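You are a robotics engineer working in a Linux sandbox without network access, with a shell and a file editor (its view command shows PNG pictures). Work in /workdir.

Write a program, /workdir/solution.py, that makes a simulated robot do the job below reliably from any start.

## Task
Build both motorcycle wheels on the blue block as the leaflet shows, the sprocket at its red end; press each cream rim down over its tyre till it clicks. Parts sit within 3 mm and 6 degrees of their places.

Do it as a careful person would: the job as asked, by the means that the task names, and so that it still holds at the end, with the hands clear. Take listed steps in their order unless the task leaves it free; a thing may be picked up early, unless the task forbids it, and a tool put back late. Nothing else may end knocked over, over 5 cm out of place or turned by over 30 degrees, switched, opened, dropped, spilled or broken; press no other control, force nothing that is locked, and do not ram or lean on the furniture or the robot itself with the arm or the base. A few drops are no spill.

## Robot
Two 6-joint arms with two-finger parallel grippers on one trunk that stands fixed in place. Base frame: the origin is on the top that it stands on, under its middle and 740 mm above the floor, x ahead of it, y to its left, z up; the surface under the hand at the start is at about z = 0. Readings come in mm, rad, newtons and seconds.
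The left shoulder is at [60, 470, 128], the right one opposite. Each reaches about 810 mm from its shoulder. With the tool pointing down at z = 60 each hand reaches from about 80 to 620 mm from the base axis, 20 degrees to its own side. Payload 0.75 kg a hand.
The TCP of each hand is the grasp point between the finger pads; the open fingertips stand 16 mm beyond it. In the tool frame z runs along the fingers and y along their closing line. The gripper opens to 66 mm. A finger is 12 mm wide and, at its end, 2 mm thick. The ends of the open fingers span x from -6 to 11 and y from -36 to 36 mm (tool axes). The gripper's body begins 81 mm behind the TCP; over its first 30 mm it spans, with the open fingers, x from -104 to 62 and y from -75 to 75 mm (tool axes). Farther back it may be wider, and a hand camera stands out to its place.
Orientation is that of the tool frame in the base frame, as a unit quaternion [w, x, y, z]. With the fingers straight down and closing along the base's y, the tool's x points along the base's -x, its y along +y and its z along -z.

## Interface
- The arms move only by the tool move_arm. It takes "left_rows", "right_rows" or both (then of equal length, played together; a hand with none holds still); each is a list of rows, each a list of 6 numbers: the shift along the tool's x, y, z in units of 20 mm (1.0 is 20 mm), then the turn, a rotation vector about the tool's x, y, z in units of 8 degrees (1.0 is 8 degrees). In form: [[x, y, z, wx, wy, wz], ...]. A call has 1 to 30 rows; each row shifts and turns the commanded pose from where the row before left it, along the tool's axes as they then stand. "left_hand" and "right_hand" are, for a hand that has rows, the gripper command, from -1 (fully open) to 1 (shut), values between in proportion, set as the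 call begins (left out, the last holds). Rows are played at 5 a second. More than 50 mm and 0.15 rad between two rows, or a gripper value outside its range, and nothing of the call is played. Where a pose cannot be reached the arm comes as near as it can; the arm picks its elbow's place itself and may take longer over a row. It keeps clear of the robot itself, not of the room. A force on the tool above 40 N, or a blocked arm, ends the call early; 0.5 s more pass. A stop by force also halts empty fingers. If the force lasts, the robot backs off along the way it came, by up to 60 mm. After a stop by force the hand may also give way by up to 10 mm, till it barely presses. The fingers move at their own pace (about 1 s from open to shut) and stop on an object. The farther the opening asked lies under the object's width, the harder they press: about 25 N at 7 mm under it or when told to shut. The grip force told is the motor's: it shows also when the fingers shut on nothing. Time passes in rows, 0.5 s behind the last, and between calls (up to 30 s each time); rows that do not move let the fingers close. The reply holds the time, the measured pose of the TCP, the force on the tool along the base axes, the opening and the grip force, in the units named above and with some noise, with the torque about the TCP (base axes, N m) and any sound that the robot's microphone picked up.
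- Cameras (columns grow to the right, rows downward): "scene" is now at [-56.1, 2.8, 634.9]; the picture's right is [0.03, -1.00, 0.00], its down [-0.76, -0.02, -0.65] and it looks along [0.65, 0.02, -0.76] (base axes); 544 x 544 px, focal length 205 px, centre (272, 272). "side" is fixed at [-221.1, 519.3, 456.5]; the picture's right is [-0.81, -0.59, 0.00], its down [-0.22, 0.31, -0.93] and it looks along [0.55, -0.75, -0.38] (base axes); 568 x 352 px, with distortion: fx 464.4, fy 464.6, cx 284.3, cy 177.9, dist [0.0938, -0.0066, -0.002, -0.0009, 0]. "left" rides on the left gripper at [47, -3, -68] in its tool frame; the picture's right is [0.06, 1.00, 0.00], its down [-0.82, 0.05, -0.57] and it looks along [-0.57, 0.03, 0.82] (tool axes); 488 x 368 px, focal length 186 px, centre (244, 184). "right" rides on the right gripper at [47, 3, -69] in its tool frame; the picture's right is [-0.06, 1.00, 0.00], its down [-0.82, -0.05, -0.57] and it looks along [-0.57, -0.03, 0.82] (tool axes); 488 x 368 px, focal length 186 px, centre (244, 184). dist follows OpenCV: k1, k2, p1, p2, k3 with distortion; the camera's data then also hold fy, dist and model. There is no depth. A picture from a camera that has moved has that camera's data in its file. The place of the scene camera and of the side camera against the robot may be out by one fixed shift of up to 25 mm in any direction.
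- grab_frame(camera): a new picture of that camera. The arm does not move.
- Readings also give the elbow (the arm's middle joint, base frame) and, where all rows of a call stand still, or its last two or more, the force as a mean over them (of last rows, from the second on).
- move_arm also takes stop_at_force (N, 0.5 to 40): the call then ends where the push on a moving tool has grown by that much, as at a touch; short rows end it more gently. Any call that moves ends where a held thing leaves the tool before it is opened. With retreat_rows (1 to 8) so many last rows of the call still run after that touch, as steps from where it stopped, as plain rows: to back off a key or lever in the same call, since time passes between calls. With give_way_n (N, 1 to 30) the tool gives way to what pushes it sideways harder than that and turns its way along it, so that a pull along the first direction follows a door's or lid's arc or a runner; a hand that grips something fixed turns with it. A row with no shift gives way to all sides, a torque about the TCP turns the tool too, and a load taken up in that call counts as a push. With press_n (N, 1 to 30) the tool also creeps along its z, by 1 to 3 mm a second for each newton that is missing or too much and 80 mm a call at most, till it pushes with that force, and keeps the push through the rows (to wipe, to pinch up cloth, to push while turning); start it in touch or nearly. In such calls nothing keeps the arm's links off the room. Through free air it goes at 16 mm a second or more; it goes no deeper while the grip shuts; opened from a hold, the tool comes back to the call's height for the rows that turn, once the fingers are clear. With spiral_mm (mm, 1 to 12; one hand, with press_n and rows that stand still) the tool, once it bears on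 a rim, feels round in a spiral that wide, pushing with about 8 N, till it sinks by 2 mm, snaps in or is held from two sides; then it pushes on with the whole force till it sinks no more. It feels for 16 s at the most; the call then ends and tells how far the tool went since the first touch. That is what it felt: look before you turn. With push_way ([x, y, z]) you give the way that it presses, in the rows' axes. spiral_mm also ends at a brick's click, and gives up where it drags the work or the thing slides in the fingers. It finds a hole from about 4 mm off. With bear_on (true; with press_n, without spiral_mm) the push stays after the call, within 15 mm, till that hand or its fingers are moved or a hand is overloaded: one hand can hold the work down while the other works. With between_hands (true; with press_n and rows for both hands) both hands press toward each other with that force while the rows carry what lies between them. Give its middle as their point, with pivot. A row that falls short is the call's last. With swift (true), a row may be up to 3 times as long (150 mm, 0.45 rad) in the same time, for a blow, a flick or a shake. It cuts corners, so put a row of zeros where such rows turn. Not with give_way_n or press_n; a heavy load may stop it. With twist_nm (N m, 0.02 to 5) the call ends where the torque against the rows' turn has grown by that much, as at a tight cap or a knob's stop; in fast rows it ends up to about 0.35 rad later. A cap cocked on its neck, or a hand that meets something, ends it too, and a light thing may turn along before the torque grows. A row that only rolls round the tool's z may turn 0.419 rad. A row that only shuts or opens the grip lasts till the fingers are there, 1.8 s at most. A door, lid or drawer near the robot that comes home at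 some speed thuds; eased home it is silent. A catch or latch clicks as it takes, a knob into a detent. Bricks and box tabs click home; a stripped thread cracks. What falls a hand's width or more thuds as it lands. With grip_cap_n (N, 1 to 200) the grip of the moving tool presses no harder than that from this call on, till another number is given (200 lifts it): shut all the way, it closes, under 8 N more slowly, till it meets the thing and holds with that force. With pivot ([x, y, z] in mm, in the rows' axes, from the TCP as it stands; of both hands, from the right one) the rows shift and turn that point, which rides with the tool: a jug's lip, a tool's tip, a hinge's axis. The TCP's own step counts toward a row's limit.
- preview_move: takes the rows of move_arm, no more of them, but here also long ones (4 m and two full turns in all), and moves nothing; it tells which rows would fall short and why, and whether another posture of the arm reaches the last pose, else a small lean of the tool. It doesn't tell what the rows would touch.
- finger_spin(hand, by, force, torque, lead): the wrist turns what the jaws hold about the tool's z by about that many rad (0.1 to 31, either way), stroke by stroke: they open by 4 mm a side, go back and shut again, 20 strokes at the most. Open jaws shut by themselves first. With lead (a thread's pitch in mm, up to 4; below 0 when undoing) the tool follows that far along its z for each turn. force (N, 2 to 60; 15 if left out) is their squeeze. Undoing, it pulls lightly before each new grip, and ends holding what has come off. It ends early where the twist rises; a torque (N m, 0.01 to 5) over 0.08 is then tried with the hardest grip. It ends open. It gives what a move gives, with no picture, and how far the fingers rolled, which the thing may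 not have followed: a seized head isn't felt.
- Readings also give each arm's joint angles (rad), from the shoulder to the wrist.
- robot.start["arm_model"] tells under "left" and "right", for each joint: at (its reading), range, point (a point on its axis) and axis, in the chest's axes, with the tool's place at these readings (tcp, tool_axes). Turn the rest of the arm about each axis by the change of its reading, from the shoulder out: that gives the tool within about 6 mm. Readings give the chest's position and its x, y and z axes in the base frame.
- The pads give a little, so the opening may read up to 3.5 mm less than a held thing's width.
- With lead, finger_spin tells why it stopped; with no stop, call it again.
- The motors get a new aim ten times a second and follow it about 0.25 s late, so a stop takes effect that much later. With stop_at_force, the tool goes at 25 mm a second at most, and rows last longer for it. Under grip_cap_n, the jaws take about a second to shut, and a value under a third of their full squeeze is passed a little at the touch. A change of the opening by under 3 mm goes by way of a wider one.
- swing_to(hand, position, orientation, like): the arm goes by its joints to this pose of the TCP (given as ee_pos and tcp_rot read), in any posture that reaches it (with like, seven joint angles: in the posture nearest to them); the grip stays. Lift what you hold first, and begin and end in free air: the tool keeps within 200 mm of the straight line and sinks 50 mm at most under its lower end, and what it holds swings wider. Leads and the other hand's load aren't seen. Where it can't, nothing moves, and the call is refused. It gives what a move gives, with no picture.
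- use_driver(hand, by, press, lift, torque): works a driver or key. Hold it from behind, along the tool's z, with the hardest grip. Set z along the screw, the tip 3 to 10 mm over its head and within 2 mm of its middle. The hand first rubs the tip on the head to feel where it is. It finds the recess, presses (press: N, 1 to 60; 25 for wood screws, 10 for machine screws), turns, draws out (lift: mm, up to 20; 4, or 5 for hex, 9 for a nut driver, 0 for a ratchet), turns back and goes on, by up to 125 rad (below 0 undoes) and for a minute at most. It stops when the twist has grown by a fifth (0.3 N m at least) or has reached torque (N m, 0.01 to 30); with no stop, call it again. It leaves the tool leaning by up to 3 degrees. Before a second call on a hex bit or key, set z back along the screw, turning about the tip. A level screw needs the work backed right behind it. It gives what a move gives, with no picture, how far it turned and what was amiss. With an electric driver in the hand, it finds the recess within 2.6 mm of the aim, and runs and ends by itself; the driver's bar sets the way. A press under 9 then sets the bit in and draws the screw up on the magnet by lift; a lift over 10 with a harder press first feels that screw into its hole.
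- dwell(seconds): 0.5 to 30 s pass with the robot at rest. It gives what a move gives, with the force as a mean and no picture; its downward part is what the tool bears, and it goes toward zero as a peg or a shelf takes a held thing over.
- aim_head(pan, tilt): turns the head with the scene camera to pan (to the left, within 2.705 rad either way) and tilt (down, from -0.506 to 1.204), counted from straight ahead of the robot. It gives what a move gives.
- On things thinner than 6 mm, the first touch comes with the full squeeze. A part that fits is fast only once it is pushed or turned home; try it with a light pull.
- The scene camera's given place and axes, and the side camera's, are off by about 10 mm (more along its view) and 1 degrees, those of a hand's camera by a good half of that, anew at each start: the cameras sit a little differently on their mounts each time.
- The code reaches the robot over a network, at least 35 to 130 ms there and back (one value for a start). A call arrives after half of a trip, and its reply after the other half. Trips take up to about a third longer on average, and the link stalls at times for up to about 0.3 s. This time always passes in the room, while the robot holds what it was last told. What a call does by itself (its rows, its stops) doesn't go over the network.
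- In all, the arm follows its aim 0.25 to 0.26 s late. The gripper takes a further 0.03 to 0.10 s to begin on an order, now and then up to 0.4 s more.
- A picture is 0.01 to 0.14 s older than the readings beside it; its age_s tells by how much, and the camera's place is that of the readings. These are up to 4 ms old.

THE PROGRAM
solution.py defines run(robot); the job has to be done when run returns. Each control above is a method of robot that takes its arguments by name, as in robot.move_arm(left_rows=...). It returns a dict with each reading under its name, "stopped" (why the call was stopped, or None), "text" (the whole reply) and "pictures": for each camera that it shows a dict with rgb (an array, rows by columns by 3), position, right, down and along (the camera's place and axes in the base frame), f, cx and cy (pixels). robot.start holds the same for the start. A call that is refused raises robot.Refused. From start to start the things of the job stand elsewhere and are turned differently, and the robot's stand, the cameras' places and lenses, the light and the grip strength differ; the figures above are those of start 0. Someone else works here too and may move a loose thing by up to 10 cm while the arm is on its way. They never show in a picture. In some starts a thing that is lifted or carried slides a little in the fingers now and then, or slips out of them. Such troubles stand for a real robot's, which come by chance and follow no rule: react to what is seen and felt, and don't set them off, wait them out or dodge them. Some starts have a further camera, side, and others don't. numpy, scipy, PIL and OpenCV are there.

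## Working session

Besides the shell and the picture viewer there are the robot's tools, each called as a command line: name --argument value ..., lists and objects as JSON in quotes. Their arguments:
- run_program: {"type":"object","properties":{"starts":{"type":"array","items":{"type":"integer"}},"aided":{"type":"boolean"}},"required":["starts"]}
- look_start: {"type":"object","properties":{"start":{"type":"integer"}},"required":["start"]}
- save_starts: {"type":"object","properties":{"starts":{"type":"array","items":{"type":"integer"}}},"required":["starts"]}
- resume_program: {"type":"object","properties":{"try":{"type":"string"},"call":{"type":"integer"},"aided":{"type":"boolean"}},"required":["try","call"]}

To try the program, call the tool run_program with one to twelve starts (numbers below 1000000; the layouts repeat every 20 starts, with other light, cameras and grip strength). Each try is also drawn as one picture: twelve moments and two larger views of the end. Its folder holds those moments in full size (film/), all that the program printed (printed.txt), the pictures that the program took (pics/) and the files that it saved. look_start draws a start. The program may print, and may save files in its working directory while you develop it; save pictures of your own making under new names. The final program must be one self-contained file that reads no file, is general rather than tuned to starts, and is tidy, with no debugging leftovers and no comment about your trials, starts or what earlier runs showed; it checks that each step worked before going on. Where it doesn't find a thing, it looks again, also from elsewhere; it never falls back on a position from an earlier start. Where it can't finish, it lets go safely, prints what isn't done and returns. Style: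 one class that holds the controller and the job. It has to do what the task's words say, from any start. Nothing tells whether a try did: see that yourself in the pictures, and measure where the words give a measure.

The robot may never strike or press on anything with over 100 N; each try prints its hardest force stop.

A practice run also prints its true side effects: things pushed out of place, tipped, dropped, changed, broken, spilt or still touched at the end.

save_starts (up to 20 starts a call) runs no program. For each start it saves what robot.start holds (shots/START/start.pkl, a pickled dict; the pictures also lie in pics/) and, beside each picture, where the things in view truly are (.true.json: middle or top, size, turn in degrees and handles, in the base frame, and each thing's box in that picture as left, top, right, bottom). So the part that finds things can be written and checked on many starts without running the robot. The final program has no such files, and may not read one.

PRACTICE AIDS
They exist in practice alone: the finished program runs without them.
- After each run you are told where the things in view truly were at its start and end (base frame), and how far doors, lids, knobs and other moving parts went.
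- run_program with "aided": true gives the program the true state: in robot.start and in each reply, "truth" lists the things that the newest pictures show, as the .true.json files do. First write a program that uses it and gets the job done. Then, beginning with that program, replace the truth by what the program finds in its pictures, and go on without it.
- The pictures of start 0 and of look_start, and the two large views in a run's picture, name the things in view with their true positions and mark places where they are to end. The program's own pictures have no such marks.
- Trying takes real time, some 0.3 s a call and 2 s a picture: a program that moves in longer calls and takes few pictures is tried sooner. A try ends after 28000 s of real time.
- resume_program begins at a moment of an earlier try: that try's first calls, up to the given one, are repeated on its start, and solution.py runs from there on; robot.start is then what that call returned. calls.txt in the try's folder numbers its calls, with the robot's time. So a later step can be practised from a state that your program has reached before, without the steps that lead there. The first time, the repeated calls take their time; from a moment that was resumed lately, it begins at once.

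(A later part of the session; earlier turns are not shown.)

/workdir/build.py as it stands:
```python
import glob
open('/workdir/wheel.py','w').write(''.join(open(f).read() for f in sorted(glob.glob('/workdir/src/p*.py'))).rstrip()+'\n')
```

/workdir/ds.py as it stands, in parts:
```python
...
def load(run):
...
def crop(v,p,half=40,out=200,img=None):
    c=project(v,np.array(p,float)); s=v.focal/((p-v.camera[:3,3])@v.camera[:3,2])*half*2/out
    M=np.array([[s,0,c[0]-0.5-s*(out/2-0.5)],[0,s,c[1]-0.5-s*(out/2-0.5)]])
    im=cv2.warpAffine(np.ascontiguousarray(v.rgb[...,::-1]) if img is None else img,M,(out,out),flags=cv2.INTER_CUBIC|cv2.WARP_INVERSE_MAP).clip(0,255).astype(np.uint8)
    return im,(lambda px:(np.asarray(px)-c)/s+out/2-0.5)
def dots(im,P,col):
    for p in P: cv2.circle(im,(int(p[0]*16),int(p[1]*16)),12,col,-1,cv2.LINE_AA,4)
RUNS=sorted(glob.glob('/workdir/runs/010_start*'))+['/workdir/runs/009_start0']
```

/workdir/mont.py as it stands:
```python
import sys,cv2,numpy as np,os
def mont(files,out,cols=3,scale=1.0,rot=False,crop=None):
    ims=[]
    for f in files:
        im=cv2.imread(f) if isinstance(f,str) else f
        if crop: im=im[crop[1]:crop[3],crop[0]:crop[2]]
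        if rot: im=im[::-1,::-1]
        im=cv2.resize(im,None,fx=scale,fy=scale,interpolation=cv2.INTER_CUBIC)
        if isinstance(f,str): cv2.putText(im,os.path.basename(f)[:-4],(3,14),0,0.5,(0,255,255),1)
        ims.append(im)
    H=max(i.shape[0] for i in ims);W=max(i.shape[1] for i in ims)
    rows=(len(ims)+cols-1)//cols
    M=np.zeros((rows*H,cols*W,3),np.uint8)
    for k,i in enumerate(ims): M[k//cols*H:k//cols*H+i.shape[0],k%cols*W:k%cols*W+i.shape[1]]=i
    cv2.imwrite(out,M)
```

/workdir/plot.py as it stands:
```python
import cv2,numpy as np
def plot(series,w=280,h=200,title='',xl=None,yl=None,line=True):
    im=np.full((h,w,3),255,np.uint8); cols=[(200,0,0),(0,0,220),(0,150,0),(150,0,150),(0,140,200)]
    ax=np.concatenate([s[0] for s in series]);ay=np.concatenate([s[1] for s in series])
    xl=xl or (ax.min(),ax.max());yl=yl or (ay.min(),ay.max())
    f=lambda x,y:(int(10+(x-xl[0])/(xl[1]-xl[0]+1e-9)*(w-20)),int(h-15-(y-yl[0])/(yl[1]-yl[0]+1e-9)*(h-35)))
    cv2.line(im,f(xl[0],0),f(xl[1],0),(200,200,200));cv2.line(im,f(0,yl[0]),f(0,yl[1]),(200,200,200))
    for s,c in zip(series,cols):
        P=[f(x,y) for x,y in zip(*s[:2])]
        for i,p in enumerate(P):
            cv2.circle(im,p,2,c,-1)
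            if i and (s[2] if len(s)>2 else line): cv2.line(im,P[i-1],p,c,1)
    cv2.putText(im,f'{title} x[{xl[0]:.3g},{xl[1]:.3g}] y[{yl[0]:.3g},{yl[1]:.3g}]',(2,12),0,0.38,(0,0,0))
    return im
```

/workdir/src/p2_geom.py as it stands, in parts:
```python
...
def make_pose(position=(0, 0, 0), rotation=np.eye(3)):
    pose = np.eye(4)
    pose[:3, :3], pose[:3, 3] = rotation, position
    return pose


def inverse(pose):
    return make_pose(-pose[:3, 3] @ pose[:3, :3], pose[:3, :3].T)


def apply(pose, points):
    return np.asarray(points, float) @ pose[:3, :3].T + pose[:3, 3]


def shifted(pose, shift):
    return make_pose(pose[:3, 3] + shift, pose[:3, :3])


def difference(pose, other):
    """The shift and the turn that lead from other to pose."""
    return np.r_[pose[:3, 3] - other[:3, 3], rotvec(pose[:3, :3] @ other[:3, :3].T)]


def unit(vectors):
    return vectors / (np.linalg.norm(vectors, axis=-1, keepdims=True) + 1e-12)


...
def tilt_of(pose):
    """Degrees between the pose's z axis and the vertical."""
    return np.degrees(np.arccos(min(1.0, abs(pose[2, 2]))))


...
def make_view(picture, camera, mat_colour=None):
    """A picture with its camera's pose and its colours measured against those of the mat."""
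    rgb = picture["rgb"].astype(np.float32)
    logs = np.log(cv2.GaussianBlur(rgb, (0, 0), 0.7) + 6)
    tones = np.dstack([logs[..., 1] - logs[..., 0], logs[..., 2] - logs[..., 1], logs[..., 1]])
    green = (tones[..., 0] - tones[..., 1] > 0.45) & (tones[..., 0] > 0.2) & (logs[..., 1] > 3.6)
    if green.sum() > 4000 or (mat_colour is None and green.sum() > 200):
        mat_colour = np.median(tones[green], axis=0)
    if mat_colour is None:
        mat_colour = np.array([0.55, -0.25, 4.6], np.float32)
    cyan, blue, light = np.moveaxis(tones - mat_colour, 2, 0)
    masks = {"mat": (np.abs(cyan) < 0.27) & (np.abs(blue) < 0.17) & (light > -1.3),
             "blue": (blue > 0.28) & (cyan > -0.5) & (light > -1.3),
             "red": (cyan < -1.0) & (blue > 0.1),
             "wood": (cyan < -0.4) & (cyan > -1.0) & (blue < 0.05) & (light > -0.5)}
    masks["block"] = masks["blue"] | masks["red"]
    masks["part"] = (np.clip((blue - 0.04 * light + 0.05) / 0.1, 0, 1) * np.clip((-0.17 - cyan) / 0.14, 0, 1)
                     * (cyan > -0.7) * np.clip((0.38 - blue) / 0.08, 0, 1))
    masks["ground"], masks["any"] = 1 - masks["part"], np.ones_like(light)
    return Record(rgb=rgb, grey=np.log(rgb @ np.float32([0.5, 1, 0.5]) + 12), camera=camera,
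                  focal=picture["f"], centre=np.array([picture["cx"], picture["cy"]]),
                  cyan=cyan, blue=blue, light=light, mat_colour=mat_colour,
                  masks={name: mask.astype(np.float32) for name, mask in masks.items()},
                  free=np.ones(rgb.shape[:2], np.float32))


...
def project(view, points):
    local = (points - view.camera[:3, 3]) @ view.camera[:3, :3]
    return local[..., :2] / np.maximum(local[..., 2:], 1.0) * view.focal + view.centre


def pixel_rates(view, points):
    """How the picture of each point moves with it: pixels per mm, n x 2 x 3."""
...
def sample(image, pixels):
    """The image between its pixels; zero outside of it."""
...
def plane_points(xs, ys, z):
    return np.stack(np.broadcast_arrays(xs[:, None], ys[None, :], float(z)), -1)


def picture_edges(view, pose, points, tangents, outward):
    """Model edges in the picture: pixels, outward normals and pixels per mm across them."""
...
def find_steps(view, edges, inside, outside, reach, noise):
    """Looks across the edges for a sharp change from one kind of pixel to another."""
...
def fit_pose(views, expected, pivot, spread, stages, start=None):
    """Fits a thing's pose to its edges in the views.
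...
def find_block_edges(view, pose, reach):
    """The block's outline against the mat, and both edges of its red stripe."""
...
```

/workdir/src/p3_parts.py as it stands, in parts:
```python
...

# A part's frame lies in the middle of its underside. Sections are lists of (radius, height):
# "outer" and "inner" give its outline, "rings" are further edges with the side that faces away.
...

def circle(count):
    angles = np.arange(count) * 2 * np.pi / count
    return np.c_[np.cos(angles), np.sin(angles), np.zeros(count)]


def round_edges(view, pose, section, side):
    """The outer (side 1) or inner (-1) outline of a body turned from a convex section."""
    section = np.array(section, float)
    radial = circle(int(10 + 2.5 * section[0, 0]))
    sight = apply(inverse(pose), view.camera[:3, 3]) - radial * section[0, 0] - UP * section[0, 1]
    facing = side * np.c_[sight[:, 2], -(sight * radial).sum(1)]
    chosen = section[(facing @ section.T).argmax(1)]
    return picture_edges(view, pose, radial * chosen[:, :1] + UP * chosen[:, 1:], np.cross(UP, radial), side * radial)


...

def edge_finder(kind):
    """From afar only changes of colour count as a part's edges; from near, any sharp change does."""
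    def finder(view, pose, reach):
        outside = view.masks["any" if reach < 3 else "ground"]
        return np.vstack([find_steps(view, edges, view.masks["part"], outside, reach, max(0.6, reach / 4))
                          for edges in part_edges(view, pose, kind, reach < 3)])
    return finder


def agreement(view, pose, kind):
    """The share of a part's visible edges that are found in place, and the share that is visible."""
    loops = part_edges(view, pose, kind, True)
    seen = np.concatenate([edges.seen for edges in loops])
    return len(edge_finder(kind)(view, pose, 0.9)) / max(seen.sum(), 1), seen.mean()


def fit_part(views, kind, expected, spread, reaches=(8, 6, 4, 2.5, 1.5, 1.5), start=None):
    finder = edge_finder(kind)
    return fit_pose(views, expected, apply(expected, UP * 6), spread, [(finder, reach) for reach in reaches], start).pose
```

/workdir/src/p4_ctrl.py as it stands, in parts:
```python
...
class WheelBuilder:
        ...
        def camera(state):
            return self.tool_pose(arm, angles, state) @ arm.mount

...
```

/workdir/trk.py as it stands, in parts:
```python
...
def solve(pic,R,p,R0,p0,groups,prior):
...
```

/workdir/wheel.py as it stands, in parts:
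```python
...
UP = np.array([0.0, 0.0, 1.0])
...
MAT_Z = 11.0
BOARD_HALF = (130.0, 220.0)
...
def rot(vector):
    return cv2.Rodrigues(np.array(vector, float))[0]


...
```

View /workdir/v/a.png

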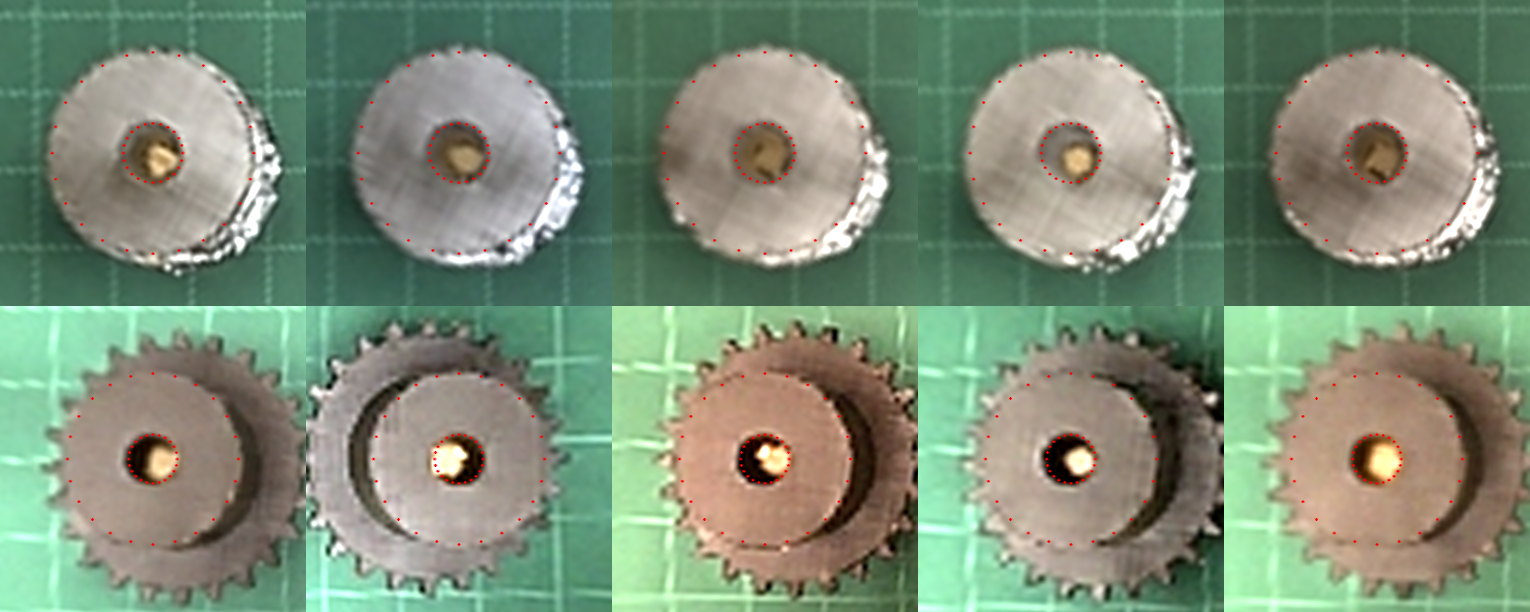

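```bash
cd /workdir; python3 - <<'EOF'
s=open('src/p3_parts.py').read()
a=s.index("# A part's frame"); b=s.index("def circle")
s=s[:a]+'''# A part's frame lies in the middle of its underside. Its edges are loops: a convex section as a
# list of (radius, height), and whether the body lies within (1) or around (-1) the loop.
# "outline" parts it from the background; "steps" show only on the side that faces the camera.
SHAPES = {
    "drum": Record(radius=11.5, height=9.0, outline=[([(11.5, 0), (11.5, 9)], 1)],
                   details=[([(3.4, 9)], -1)], steps=[]),
    "sprocket": Record(radius=15.0, height=8.7, outline=[([(14.2, 0), (14.2, 1.8), (9.9, 8.7)], 1)],
                       details=[([(3.0, 8.7)], -1)], steps=[([(9.9, 8.7)], 1), ([(9.9, 1.8)], 1)]),
    "core": Record(radius=23.6, height=10.5, outline=[([(23.6, 0.3), (23.6, 1.9), (20.8, 10)], 1), ([(17.8, 10.4)], -1)],
                   details=[([(6.2, 10.4)], 1), ([(2.65, 10.4)], -1)], steps=[([(21, 9.6)], 1)]),
    "tyre": Record(radius=31.0, height=12.3, details=[], steps=[],
                   outline=[([(28, 0.5), (30.3, 3.5), (31, 6.5), (30.3, 9.3), (28, 12)], 1), ([(21.4, 0.5), (21.4, 12)], -1)]),
    "rim": Record(radius=23.8, height=13.3, outline=[([(23.8, 5)], 1), ([(17.7, 5)], -1)],
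                  details=[([(6.25, 13.3)], 1), ([(2.7, 13.3)], -1)], steps=[])}


'''+s[b:]
a=s.index("def round_edges"); b=s.index("def edge_finder")
s=s[:a]+'''def round_edges(view, pose, section, side, facing_only=False):
    """The outer (side 1) or inner (-1) outline of a body turned from a convex section."""
    section = np.array(section, float)
    radial = circle(int(10 + 2.5 * section[0, 0]))
    sight = apply(inverse(pose), view.camera[:3, 3]) - radial * section[0, 0] - UP * section[0, 1]
    facing = side * np.c_[sight[:, 2], -(sight * radial).sum(1)]
    if facing_only:
        shows = -facing[:, 1] > 0.2 * facing[:, 0]
        radial, facing = radial[shows], facing[shows]
    chosen = section[(facing @ section.T).argmax(1)]
    return picture_edges(view, pose, radial * chosen[:, :1] + UP * chosen[:, 1:], np.cross(UP, radial), side * radial)


def part_edges(view, pose, kind, fine):
    shape = SHAPES[kind]
    loops = shape.outline + (shape.details + [(*loop, True) for loop in shape.steps] if fine else [])
    return [round_edges(view, pose, *loop) for loop in loops]


'''+s[b:]
open('src/p3_parts.py','w').write(s)
EOF
python3 build.py
cat > a6.py <<'EOF'
from ds import *
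F=pickle.load(open('fits.pkl','rb')); items=[]; cache={}
for r,i,k,P,tilt in F:
    if tilt>0: continue
    if r not in cache: cache[r]=load(r)
    V=cache[r][0]
    c=apply(P,UP*6); z=min((0,11,18),key=lambda z:abs(z-P[2,3])); P=make_pose([c[0],c[1],z])
    if k=='drum': P=make_pose([-72,38,18])
    if k=='sprocket': P=make_pose([-72,-30,18])
    vs=[u for u in V if u.tracked and agreement(u,P,k)[1]>.7 and unit(u.camera[:3,3]-c)[2]>.65 and np.linalg.norm(u.camera[:3,3]-c)<200 and agreement(u,P,k)[0]>.4]
    if vs: items.append([k,P,vs])
for kind in SHAPES:
    its=[x for x in items if x[0]==kind]; sh=SHAPES[kind]; loops=sh.outline+sh.details+sh.steps
    idx={}; 
    for n,l in enumerate(loops):
        for m in range(len(l[0])): idx[n,m]=len(idx)
    for it in range(4):
        A=[];B=[]
        for q,(k,P,vs) in enumerate(its):
            for v in vs:
                for n,e in enumerate(part_edges(v,P,k,True)):
                    m=find_steps(v,e,v.masks['part'],v.masks['any'],1.5,1)
                    if not len(m): continue
                    W=apply(P,m[:,:3]); err=((m[:,5:7]-project(v,W))*m[:,3:5]).sum(1); pull=np.einsum('ni,nij->nj',m[:,3:5],pixel_rates(v,W))
                    rr=np.hypot(m[:,0],m[:,1]); sec=np.array(loops[n][0]); which=np.abs(np.c_[rr,m[:,2]][:,None]-sec).sum(2).argmin(1)
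                    R=np.zeros((len(m),2*len(idx)+2*len(its)))
                    for j in range(len(m)): c=2*idx[n,which[j]]; R[j,c]=pull[j,:2]@m[j,:2]/rr[j]; R[j,c+1]=pull[j,2]
                    R[:,2*len(idx)+2*q:2*len(idx)+2*q+2]=pull[:,:2]
                    w=1/(1+(err/0.6)**2); A.append(R*w[:,None]);B.append(err*w)
        A=np.vstack(A);B=np.concatenate(B); x=np.linalg.solve(A.T@A+3*np.eye(A.shape[1]),A.T@B)
        for (n,m),c in idx.items(): loops[n][0][m]=(round(float(loops[n][0][m][0]+x[2*c]),2),round(float(loops[n][0][m][1]+x[2*c+1]),2))
        for q,itx in enumerate(its): itx[1]=shifted(itx[1],[*x[2*len(idx)+2*q:2*len(idx)+2*q+2],0])
    print(kind,len(its),sum(len(x[2]) for x in its),B.std().round(2),loops)
    if kind in('drum','sprocket'): print(np.array([x[1][:2,3] for x in its]).mean(0),np.array([x[1][:2,3] for x in its]).std(0))
EOF
python3 a6.py
```

```text
drum 9 36 0.2 [([(11.6, 0.31), (11.96, 8.33)], 1), ([(3.5, 9.0)], -1)]
[-72.14  38.17] [0.06 0.04]
sprocket 9 35 0.2 [([(14.28, 0.4), (14.38, 1.7), (9.8, 8.78)], 1), ([(2.89, 8.67)], -1), ([(9.83, 8.46)], 1), ([(10.05, 2.05)], 1)]
[-72.08 -29.84] [0.03 0.03]
core 14 39 0.18 [([(23.64, 1.45), (23.63, 1.59), (20.59, 10.28)], 1), ([(17.69, 10.63)], -1), ([(6.24, 10.62)], 1), ([(2.65, 10.7)], -1), ([(21.02, 9.23)], 1)]
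tyre 8 19 0.17 [([(28.07, 0.45), (30.35, 3.17), (31.0, 6.56), (30.08, 9.69), (28.0, 11.69)], 1), ([(21.5, 0.19), (21.47, 12.43)], -1)]
rim 14 47 0.17 [([(23.79, 5.15)], 1), ([(17.66, 5.1)], -1), ([(6.26, 13.37)], 1), ([(2.66, 13.46)], -1)]
```

```bash
cd /workdir; python3 - <<'EOF'
s=open('src/p3_parts.py').read()
a=s.index("# A part's frame"); b=s.index("def circle")
s=s[:a]+'''# A part's frame lies in the middle of its underside. Its edges are loops: a convex section as a
# list of (radius, height), and whether the body lies within (1) or around (-1) the loop.
# "outline" parts it from the background; "steps" show only on the side that faces the camera.
# "face" is a circle on its top, with the range of its lightness and blueness against the mat.
SHAPES = {
    "drum": Record(radius=11.8, hole=0, height=9.0, face=(7.5, 9), light=(-0.3, 2), blue=(0.05, 0.3),
                   outline=[([(11.6, 0.3), (11.9, 8.4)], 1)], details=[([(3.5, 9)], -1)], steps=[]),
    "sprocket": Record(radius=15.0, hole=0, height=8.7, face=(6.5, 8.7), light=(-1.1, 0.25), blue=(0.05, 0.25),
                       outline=[([(14.3, 0.4), (14.4, 1.7), (9.8, 8.8)], 1)], details=[([(2.9, 8.7)], -1)],
                       steps=[([(9.85, 8.5)], 1), ([(10.05, 2.05)], 1)]),
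    "core": Record(radius=23.6, hole=16, height=10.6, face=(19.3, 10.5), light=(-0.6, 0.8), blue=(0.125, 0.3),
                   outline=[([(23.6, 1.4), (20.6, 10.3)], 1), ([(17.7, 10.6)], -1)],
                   details=[([(6.25, 10.6)], 1), ([(2.65, 10.7)], -1)], steps=[([(21, 9.25)], 1)]),
    "tyre": Record(radius=31.0, hole=21, height=12.4, face=(25.5, 12.4), light=(-3, -0.1), blue=(0.05, 0.35),
                   outline=[([(28.05, 0.45), (30.35, 3.2), (31, 6.5), (30.1, 9.7), (28, 11.7)], 1),
                            ([(21.5, 0.2), (21.5, 12.4)], -1)], details=[], steps=[]),
    "rim": Record(radius=23.8, hole=16, height=13.4, face=(20.7, 5.1), light=(-0.2, 2), blue=(0, 0.135),
                  outline=[([(23.8, 5.15)], 1), ([(17.65, 5.1)], -1)],
                  details=[([(6.25, 13.4)], 1), ([(2.65, 13.45)], -1)], steps=[])}
LOOSE = [8, 8, 8, 0.3, 0.3, 0.3]


'''+s[b:]
s+='''

def middle(pose):
    return apply(pose, UP * 6)


def colour_fits(view, pose, kind):
    shape = SHAPES[kind]
    pixels = project(view, apply(pose, circle(24) * shape.face[0] + UP * shape.face[1]))
    pixels = pixels[sample(view.free, pixels) > 0.9]
    if len(pixels) < 6:
        return False
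    light, blue = np.median(sample(view.light, pixels)), np.median(sample(view.blue, pixels))
    return (shape.light[0] < light < shape.light[1] and shape.blue[0] < blue - 0.06 * light < shape.blue[1]
            and sample(view.masks["part"], pixels).mean() > 0.65)


def best_fit(views, kind, place):
    """Fits a part near that place, starting from several tilts. Gives its pose and its score."""
    expected, best = make_pose(place - UP * 6), (None, -1.0)
    for lean in [np.zeros(3), *circle(6) * 0.33]:
        start = make_pose(place, rot(lean)) @ make_pose(-UP * 6)
        pose = fit_part(views, kind, expected, LOOSE, (7, 5, 3, 2.5, 1.5, 1.5), start)
        shares = np.array([agreement(view, pose, kind) for view in views])
        score = shares[:, 0] @ shares[:, 1] / max(shares[:, 1].sum(), 0.6)
        if score > best[1] + 0.01 and tilt_of(pose) < 42 and 2 < middle(pose)[2] < 65:
            best = (pose, score)
    return best


def find_parts(view, kinds=tuple(SHAPES), near=None):
    """The parts that a view shows, each with its kind, pose and score."""
    step, found = 2.0, []
    grid = plane_points(np.arange(-330, 200, step), np.arange(-420, 420, step), 17)
    pixels, sight = project(view, grid), view.camera[:3, 3] - grid
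    seen = sample(view.free, pixels) * (unit(sight)[..., 2] > 0.55) * (sight @ view.camera[:3, 2] < -20)
    coloured = sample(view.masks["part"], pixels) * seen
    radii = np.linalg.norm(plane_points(np.arange(-22, 23) * step, np.arange(-22, 23) * step, 0), axis=2)

    def share(zone):
        total, visible = (cv2.filter2D(image, -1, zone / zone.sum()) for image in (coloured, seen))
        return total / np.maximum(visible, 0.5)

    for kind in kinds:
        shape = SHAPES[kind]
        score = share((radii > shape.hole) & (radii < shape.radius + 1)) - share(np.abs(radii - shape.radius - 8) < 4)
        if shape.hole:
            score -= 0.4 * share((radii < shape.hole - 3) & (radii > 7))
        score = cv2.GaussianBlur(score, (0, 0), 1)
        for place in grid[(score == ndimage.maximum_filter(score, 11)) & (score > (0.22 if shape.hole else 0.45))]:
            if near is None or np.linalg.norm((place - near)[:2]) < 25:
                pose, worth = best_fit([view], kind, place)
                if worth > 0.55 and colour_fits(view, pose, kind):
                    found.append(Record(kind=kind, pose=pose, score=worth, views=[view]))
    return distinct(found)


def distinct(parts):
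    """Of parts that claim the same place, the best one."""
    kept = []
    for part in sorted(parts, key=lambda part: -part.score - 0.01 * SHAPES[part.kind].radius):
        if all(np.linalg.norm((middle(part.pose) - middle(other.pose))[:2]) > 26 for other in kept):
            kept.append(part)
    return kept
'''
s=s.replace("return fit_pose(views, expected, apply(expected, UP * 6),","return fit_pose(views, expected, middle(expected),")
open('src/p3_parts.py','w').write(s)
EOF
python3 build.py
cat > a7.py <<'EOF'
from ds import *
import time
bad=[];E={'survey':[],'hover':[]};t0=time.time();nv=0
for r in RUNS:
    V,T,O=load(r); got=set()
    for v in V:
        if v.tag!='survey' and v.tag[3]==20: continue
        F=find_parts(v); nv+=1
        for f in F:
            m=middle(f.pose); t=min(v.truth+T,key=lambda t:np.linalg.norm(t.c-m)); d=np.linalg.norm((t.c-m)[:2])
            if d>10 or t.kind!=f.kind:
                im,g=crop(v,m,50,170)
                for e in part_edges(v,f.pose,f.kind,True): dots(im,g(e.pixels),(0,0,255))
                cv2.putText(im,f'{r[-1]}/{v.n} {f.kind} {f.score:.2f} {t.kind} {d:.0f}',(2,12),0,0.38,(0,255,255)); bad.append(im)
            else:
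                E['survey' if v.tag=='survey' else 'hover'].append([d,m[2]-t.c[2],tilt_of(f.pose)-t.tilt,f.score])
                if v.tag=='survey': got.add(tuple(t.c))
        if v.tag!='survey' and any(np.linalg.norm(t.c-v.tag[1])<2 for t in v.truth) and not any(np.linalg.norm(middle(f.pose)-v.tag[1])<6 and f.kind==v.tag[0] for f in F): print(r[-6:],'hover miss',v.n,v.tag)
    print(r[-6:],'missed in survey',[(t.kind,t.c,t.tilt) for t in T if tuple(t.c) not in got])
for k in E: print(k,len(E[k]),np.percentile(E[k],[0,5,50,95,100],axis=0).T)
print(len(bad),(time.time()-t0)/nv)
if bad: mont(bad[:54],'v/a.png',cols=9)
EOF
python3 a7.py
```

```text
start1 missed in survey []
start2 hover miss 9 ('rim', array([ -4., 246.,   6.]), 0, 45)
start2 hover miss 20 ('rim', array([-186., -125.,    6.]), 0, 45)
start2 missed in survey []
start3 missed in survey []
start4 hover miss 9 ('rim', array([ 33., 244.,   6.]), 0, 45)
start4 missed in survey []
start5 missed in survey []
start6 missed in survey []
start7 missed in survey []
start8 missed in survey []
start0 hover miss 4 ('core', array([ 13., 249.,   5.]), 0, 45)
start0 missed in survey []
survey 204 [[  0.05   0.32   1.55   6.52   8.94]
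 [-11.31  -6.49   0.3    9.45  12.39]
 [ -3.59  -0.93   1.46   7.05  22.81]
 [  0.57   0.77   0.96   1.     1.  ]]
hover 160 [[ 0.02  0.1   0.7   3.78  9.56]
 [-7.13 -1.35  0.85  3.84  9.5 ]
 [-6.89 -0.26  0.59  2.57 29.13]
 [ 0.56  0.69  0.95  1.    1.  ]]
131 1.848769666671753
```

View /workdir/v/a.png

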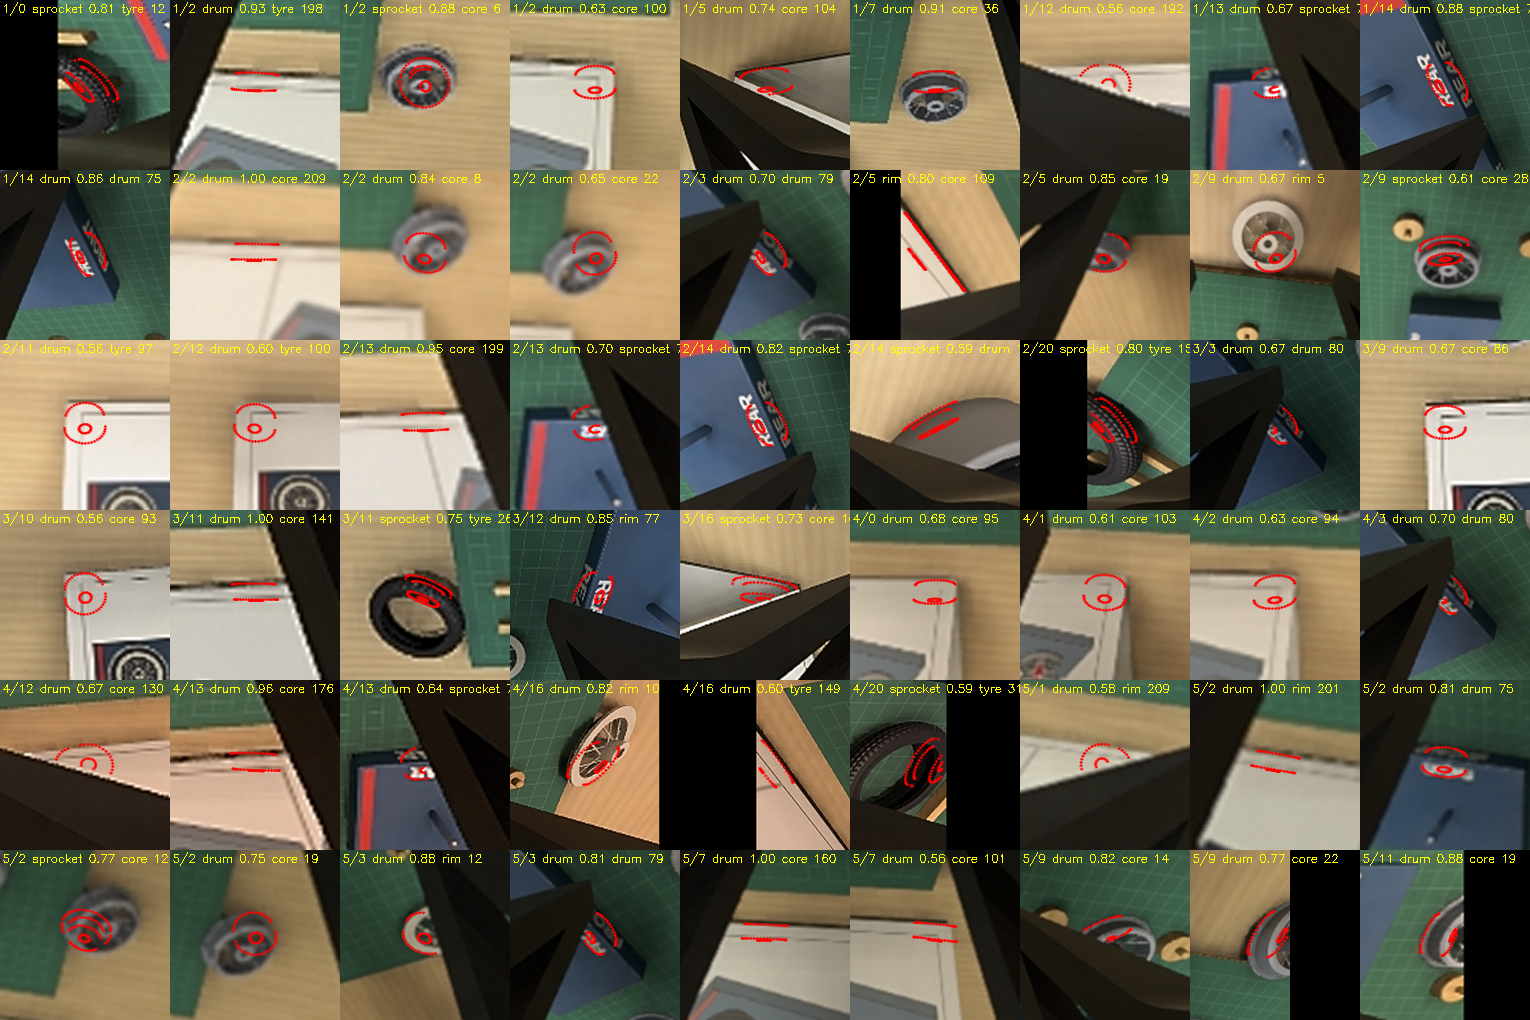

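```bash
cd /workdir; cat > a8.py <<'EOF'
from ds import *
ims=[]
for r,n in ((1,9),(1,20),(3,9),(8,4)):
    V,T,O=load(RUNS[r]); v=V[n]; c=v.tag[1]; k=v.tag[0]
    ims.append(crop(v,c,50,250)[0])
    for m in (v.masks['part']*255,(v.blue+0.25)*500,(v.cyan+0.8)*400): ims.append(crop(v,c,50,250,np.dstack([m]*3).astype(np.float32))[0])
    P,s=best_fit([v],k,c+0.); im,g=crop(v,c,50,250)
    for e in part_edges(v,P,k,True): dots(im,g(e.pixels),(0,0,255))
    ims.append(im)
    sh=SHAPES[k]; px=project(v,apply(P,circle(24)*sh.face[0]+UP*sh.face[1])); po=project(v,apply(P,circle(24)*32+UP*0))
    print(k,s,colour_fits(v,P,k),[np.median(sample(x,px)).round(2) for x in (v.light,v.blue,v.cyan,v.masks['part'])],[np.median(sample(x,po)).round(2) for x in (v.light,v.blue,v.cyan,v.masks['part'])],v.mat_colour,V[0].mat_colour,[(f.kind,f.score) for f in find_parts(v,near=c)])
mont(ims,'v/a.png',cols=5)
EOF
python3 a8.py
```

```text
rim 1.0 True [np.float32(0.46), np.float32(0.12), np.float32(-0.44), np.float32(1.0)] [np.float32(-0.08), np.float32(-0.08), np.float32(-0.54), np.float32(0.0)] [ 0.37 -0.23  4.81] [ 0.38 -0.23  4.92] [('drum', np.float64(0.6666666666666666))]
rim 0.9817073170731707 True [np.float32(0.05), np.float32(0.07), np.float32(-0.47), np.float32(1.0)] [np.float32(-0.0), np.float32(-0.11), np.float32(-0.58), np.float32(0.0)] [ 0.39 -0.2   4.76] [ 0.38 -0.23  4.92] []
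rim 1.0 True [np.float32(0.4), np.float32(0.11), np.float32(-0.44), np.float32(1.0)] [np.float32(-0.04), np.float32(-0.07), np.float32(-0.55), np.float32(0.0)] [ 0.37 -0.24  4.64] [ 0.38 -0.23  4.76] [('rim', np.float64(0.6097560975609756))]
core 0.9534883720930233 True [np.float32(0.15), np.float32(0.22), np.float32(-0.42), np.float32(1.0)] [np.float32(0.13), np.float32(-0.08), np.float32(-0.56), np.float32(0.0)] [ 0.42 -0.24  4.85] [ 0.41 -0.23  4.97] [('sprocket', np.float64(0.5978260869565217))]
```

View /workdir/v/a.png

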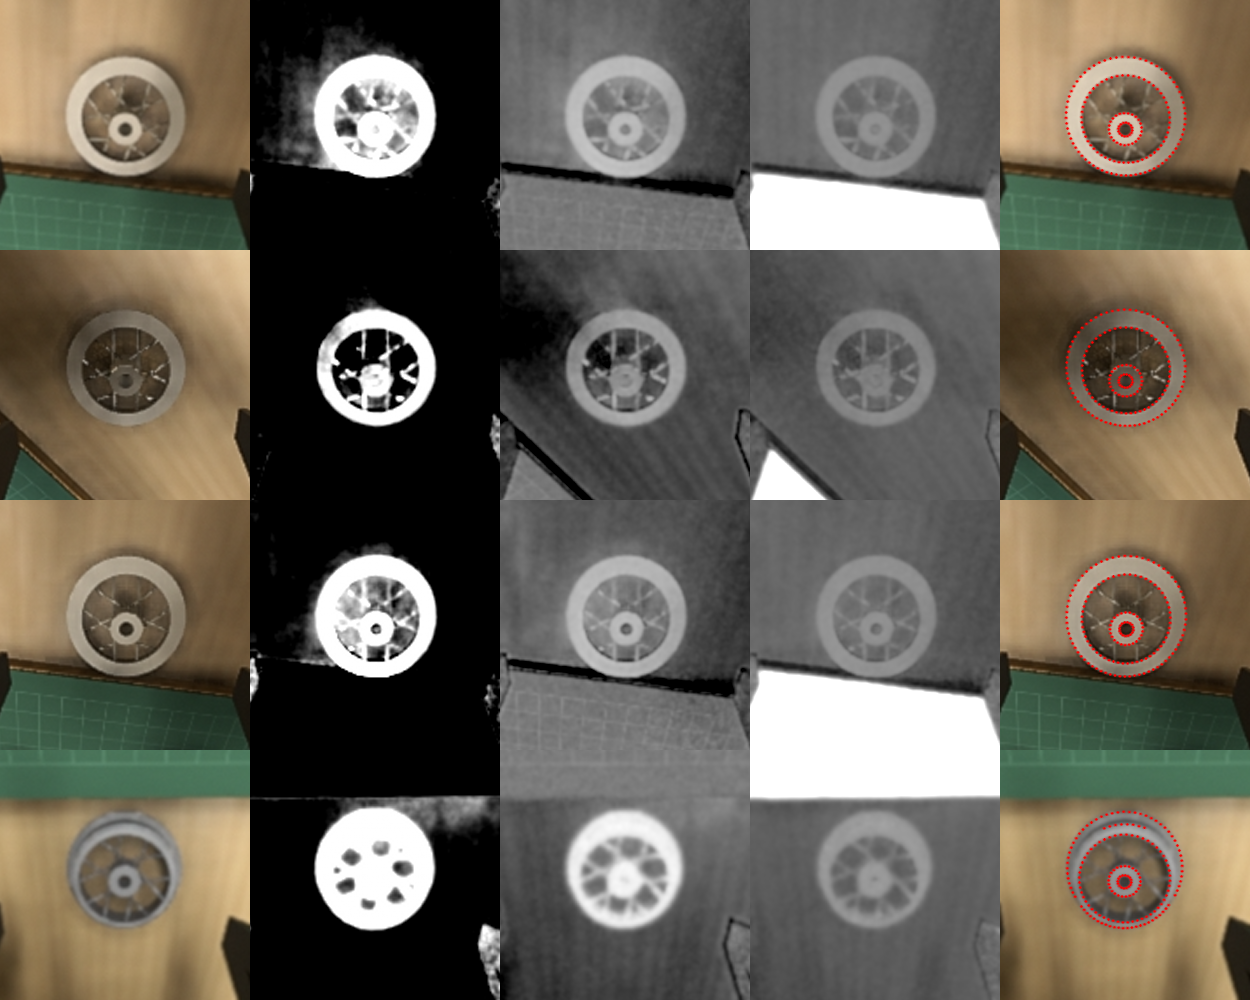

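```bash
cd /workdir; python3 - <<'EOF'
s=open('src/p3_parts.py').read()
a=s.index("def part_edges"); 
s=s[:a]+'''def part_edges(view, pose, kind, reach=0):
    """The loops that are worth looking for when they may be that many pixels off."""
    shape = SHAPES[kind]
    loops = shape.outline + shape.details + [(*loop, True) for loop in shape.steps]
    if reach >= 3:
        loops = shape.outline[:1] if reach > 4 and shape.details else shape.outline
    return [round_edges(view, pose, *loop) for loop in loops]


def edge_finder(kind):
    """From afar only changes of colour count as a part's edges; from near, any sharp change does."""
    def finder(view, pose, reach):
        outside = view.masks["any" if reach < 3 else "ground"]
        return np.vstack([find_steps(view, edges, view.masks["part"], outside, reach, max(0.6, reach / 4))
                          for edges in part_edges(view, pose, kind, reach)])
    return finder


def agreement(view, pose, kind):
    """The share of a part's visible edges that are found in place, and the share that is visible."""
    seen = np.concatenate([edges.seen for edges in part_edges(view, pose, kind)])
    return len(edge_finder(kind)(view, pose, 0.9)) / max(seen.sum(), 1), seen.mean()


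def score_of(views, pose, kind):
    shares = np.array([agreement(view, pose, kind) for view in views])
    return shares[:, 0] @ shares[:, 1] / max(shares[:, 1].sum(), 0.6)


def middle(pose):
    return apply(pose, UP * 6)


def fit_part(views, kind, expected, spread, reaches=(8, 5, 3, 2.5, 1.5, 1.5), start=None):
    finder = edge_finder(kind)
    return fit_pose(views, expected, middle(expected), spread, [(finder, reach) for reach in reaches], start).pose


def ground_at(place):
    return MAT_Z if (np.abs(place[:2]) < BOARD_HALF).all() else 0.0


def looks_like(view, pose, kind):
    """Whether the view has the part's colour on its face and another colour around it."""
    shape, small = SHAPES[kind], not SHAPES[kind].hole
    pixels = project(view, apply(pose, circle(24) * shape.face[0] + UP * shape.face[1]))
    pixels = pixels[sample(view.free, pixels) > 0.9]
    edges = round_edges(view, pose, *shape.outline[0])
    if len(pixels) < 10 or edges.seen.mean() < (0.8 if small else 0.5):
        return False
    around = sample(view.masks["ground"], edges.pixels + edges.normals * (2 + 2 * edges.scale[:, None]))
    light, blue = np.median(sample(view.light, pixels)), np.median(sample(view.blue, pixels))
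    return (shape.light[0] < light < shape.light[1] and shape.blue[0] < blue - 0.06 * light < shape.blue[1]
            and sample(view.masks["part"], pixels).mean() > (0.9 if small else 0.65)
            and around.mean() > (0.75 if small else 0.5)
            and unit(view.camera[:3, 3] - pose[:3, 3]) @ pose[:3, 2] > (0.6 if small else 0.45))


def best_fit(views, kind, place):
    """Fits a part that is seen toward that place, from several tilts. Gives its pose and its score."""
    sight = place - views[0].camera[:3, 3]
    best, ground = (None, -1.0), ground_at(place)
    for lean in [np.zeros(3), *circle(6) * 0.33]:
        centre = place + sight * (ground + (11 if lean.any() else 6) - place[2]) / sight[2]
        start = make_pose(centre, rot(lean)) @ make_pose(-UP * 6)
        pose = fit_part(views, kind, make_pose(centre - UP * 6), LOOSE, start=start)
        score = score_of(views, pose, kind)
        if score > best[1] + 0.01 and tilt_of(pose) < 42 and -4 < middle(pose)[2] < 65:
            best = (pose, score)
        if best[1] > 0.95:
            break
    return best


def find_parts(view, kinds=tuple(SHAPES), near=None):
    """The parts that a view shows, each with its kind, pose and score."""
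    step, found = 2.0, []
    grid = plane_points(np.arange(-330, 200, step), np.arange(-420, 420, step), 17)
    pixels, sight = project(view, grid), view.camera[:3, 3] - grid
    seen = sample(view.free, pixels) * (unit(sight)[..., 2] > 0.55) * (sight @ view.camera[:3, 2] < -20)
    coloured = sample(view.masks["part"], pixels) * seen
    radii = np.linalg.norm(plane_points(np.arange(-22, 23) * step, np.arange(-22, 23) * step, 0), axis=2)

    def share(zone):
        total, visible = (cv2.filter2D(image, -1, zone / zone.sum()) for image in (coloured, seen))
        return total / np.maximum(visible, 0.5)

    for kind in kinds:
        shape = SHAPES[kind]
        score = share((radii > shape.hole) & (radii < shape.radius + 1)) - share(np.abs(radii - shape.radius - 8) < 4)
        if shape.hole:
            score -= 0.4 * share((radii < shape.hole - 3) & (radii > 7))
        score = cv2.GaussianBlur(score, (0, 0), 1)
        for place in grid[(score == ndimage.maximum_filter(score, 11)) & (score > (0.22 if shape.hole else 0.55))]:
            if near is None or np.linalg.norm((place - near)[:2]) < 25:
                pose, worth = best_fit([view], kind, place)
                if worth > 0.62 and looks_like(view, pose, kind):
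                    found.append(Record(kind=kind, pose=pose, score=worth, views=[view]))
    return distinct(found)


def distinct(parts):
    """Of parts that claim the same place, the best one."""
    kept = []
    for part in sorted(parts, key=lambda part: -part.score - 0.01 * SHAPES[part.kind].radius):
        if all(np.linalg.norm((middle(part.pose) - middle(other.pose))[:2]) > 26 for other in kept):
            kept.append(part)
    return kept
'''
open('src/p3_parts.py','w').write(s)
s=open('src/p2_geom.py').read()
s=s.replace("np.clip((blue - 0.04 * light + 0.05) / 0.1, 0, 1)","np.clip((blue - 0.04 * light + 0.03) / 0.09, 0, 1)")
open('src/p2_geom.py','w').write(s)
EOF
python3 build.py; sed -i 's/f.kind,True)/f.kind)/' a7.py; python3 a7.py
```

```text
start1 missed in survey []
start2 missed in survey []
start3 missed in survey []
start4 missed in survey []
start5 missed in survey []
start6 missed in survey []
start7 missed in survey []
start8 missed in survey []
start0 missed in survey []
survey 195 [[ 0.04  0.3   0.97  4.21  9.69]
 [-8.22 -5.27 -0.06  3.88  7.88]
 [-3.47 -0.87  1.27  5.08 16.6 ]
 [ 0.71  0.83  0.96  1.    1.  ]]
hover 146 [[ 0.06  0.16  0.64  4.    7.79]
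 [-4.38 -1.36  0.5   4.27  6.03]
 [-7.05 -0.27  0.54  3.18 11.96]
 [ 0.74  0.8   0.96  1.    1.  ]]
1 1.2616822872161866
```

```bash
cd /workdir; cp v/a.png v/b.png; cat > a9.py <<'EOF'
from ds import *
B=make_pose([30,0,0]); ims=[]
for r in RUNS:
    V,T,O=load(r); X=[]
    for v in V:
        if not v.tracked: continue
        f=fit_pose([v],B,np.array([30,0,29.]),[3,3,.01,1e-4,1e-4,.03],[(find_block_edges,q) for q in (4,2,1.5)])
        if len(f.errors)>60: X.append([v.tag=='survey',len(f.errors),*difference(f.pose,B)[[0,1]],difference(f.pose,B)[5]*44,f.errors.std()])
    X=np.array(X); print(r[-6:],len(X),X[X[:,0]==1].mean(0),X[X[:,0]==1].std(0)[2:5],X[X[:,0]==0].mean(0),X[X[:,0]==0].std(0)[2:5])
    for y in (44,-44):
        p=np.array([30,y,48.]); c=[v for v in V if v.tracked and sample(v.free,project(v,p[None]+UP*np.array([[-15],[10]]))).min()>.9]
        v=min(c,key=lambda v:np.linalg.norm(v.camera[:3,3]-p)); im,g=crop(v,p,20,250)
        for z in (29.2,55): dots(im,g(project(v,circle(10)*2.3+[30,y,z])),(0,0,255))
        dots(im,g(project(v,np.array([[30,y,57.]]))),(0,255,0)); ims.append(im)
mont(ims,'v/a.png',cols=6)
EOF
python3 a9.py
```

```text
start1 10 [  1.   127.4    0.58   0.02  -0.01   0.49] [0.55 0.23 0.05] [  0.   103.2   -0.19   0.46   0.14   0.49] [0.86 0.29 0.16]
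start2 12 [  1.   117.8    0.19   0.16  -0.01   0.45] [0.57 0.12 0.19] [ 0.   94.71 -0.11  0.44  0.12  0.48] [0.5  0.37 0.17]
start3 9 [  1.   122.8    0.46  -0.17  -0.03   0.48] [0.62 0.29 0.13] [ 0.   90.5   0.33 -0.44 -0.24  0.5 ] [0.93 1.83 0.61]
start4 14 [  1.   114.     0.63  -0.02   0.     0.52] [0.72 0.23 0.29] [  0.   105.11  -0.15   0.35  -0.11   0.47] [0.48 1.03 0.28]
start5 12 [  1.   112.8    0.49   0.13  -0.2    0.53] [0.7  0.34 0.19] [ 0.   90.29 -0.36  0.34  0.13  0.44] [0.52 1.38 0.35]
start6 10 [  1.   123.     0.08   0.17  -0.04   0.45] [0.46 0.19 0.21] [ 0.   82.8  -0.21  1.09 -0.07  0.39] [0.25 0.75 0.28]
start7 11 [  1.   128.     0.68   0.02   0.07   0.5 ] [0.59 0.23 0.11] [ 0.   98.   -0.07  0.69  0.14  0.53] [0.74 0.54 0.3 ]
start8 11 [  1.   115.     0.39   0.13  -0.08   0.43] [0.38 0.29 0.23] [ 0.   74.83 -0.01  0.85 -0.01  0.25] [0.88 0.42 0.08]
start0 6 [  1.   100.25   0.24   0.15  -0.27   0.43] [0.67 0.39 0.49] [  0.   125.5   -0.19   1.77   0.09   0.35] [0.01 0.06 0.01]
```

View /workdir/v/a.png

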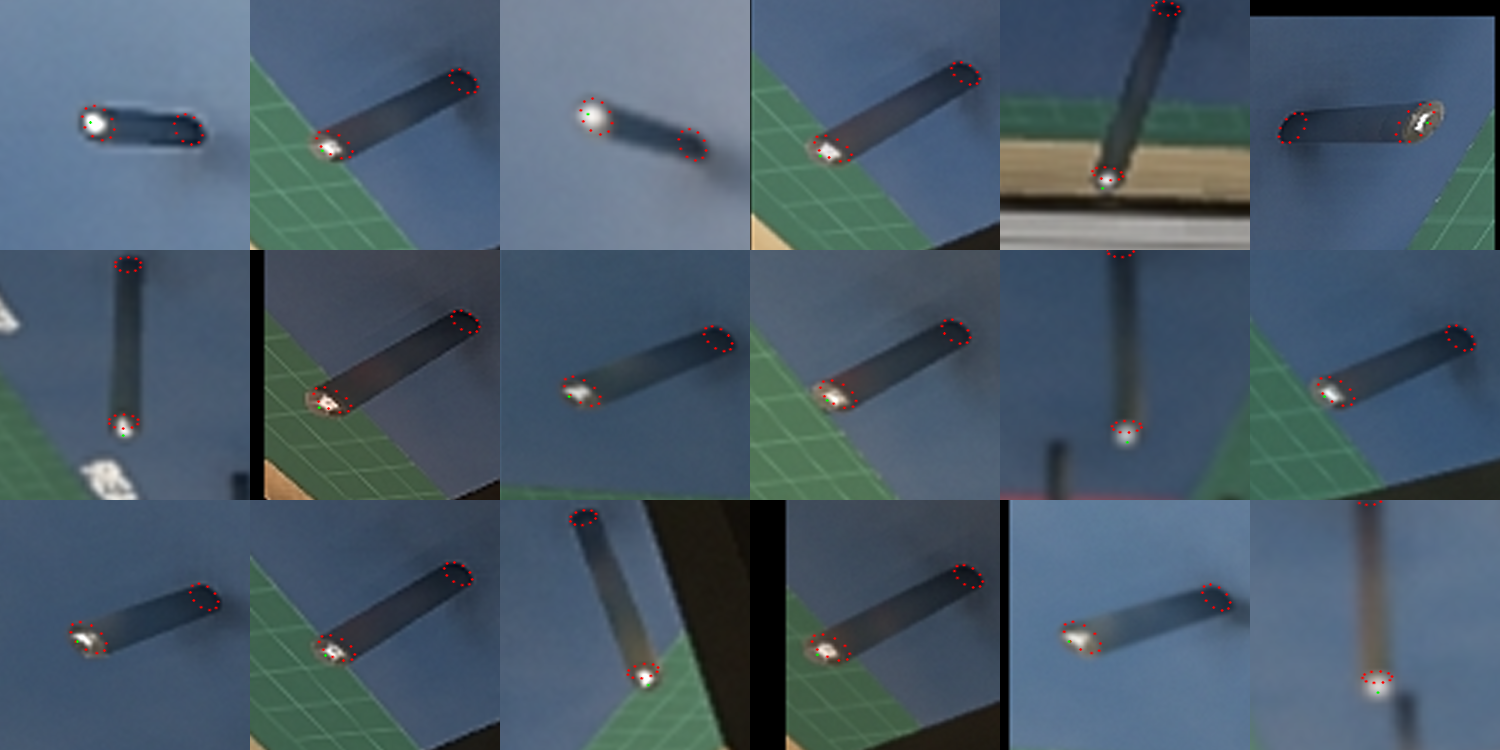

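```bash
cd /workdir; cat > a10.py <<'EOF'
from ds import *
B=make_pose([30,0,0]); D={}
for r in RUNS:
    V,T,O=load(r)
    for v in V:
        if not v.tracked: continue
        m=find_block_edges(v,B,3); W=apply(B,m[:,:3]); err=((m[:,5:7]-project(v,W))*m[:,3:5]).sum(1); pull=np.einsum('ni,nij->nj',m[:,3:5],pixel_rates(v,W))
        for p,e,u in zip(m[:,:3],err,pull):
            ax=0 if abs(p[0])==36 else 1; sg=np.sign(p[ax]); key=(ax,round(p[ax]),round(p[2]))
            if key[1]==-79: sg=1
            D.setdefault(key,[]).append([u[2]/(u[ax]*sg),e/(u[ax]*sg),u[ax]*sg])
ims=[]
for k in sorted(D):
    X=np.array(D[k]); X=X[(X[:,2]>0.6)]; 
    if len(X)<10: continue
    ims.append(plot([(X[:,0],X[:,1],False)],w=380,h=220,title=str(k),yl=(-3,3),xl=(-2,2)))
mont(ims,'v/a.png',cols=3)
EOF
python3 a10.py
```

```text
(no output)
```

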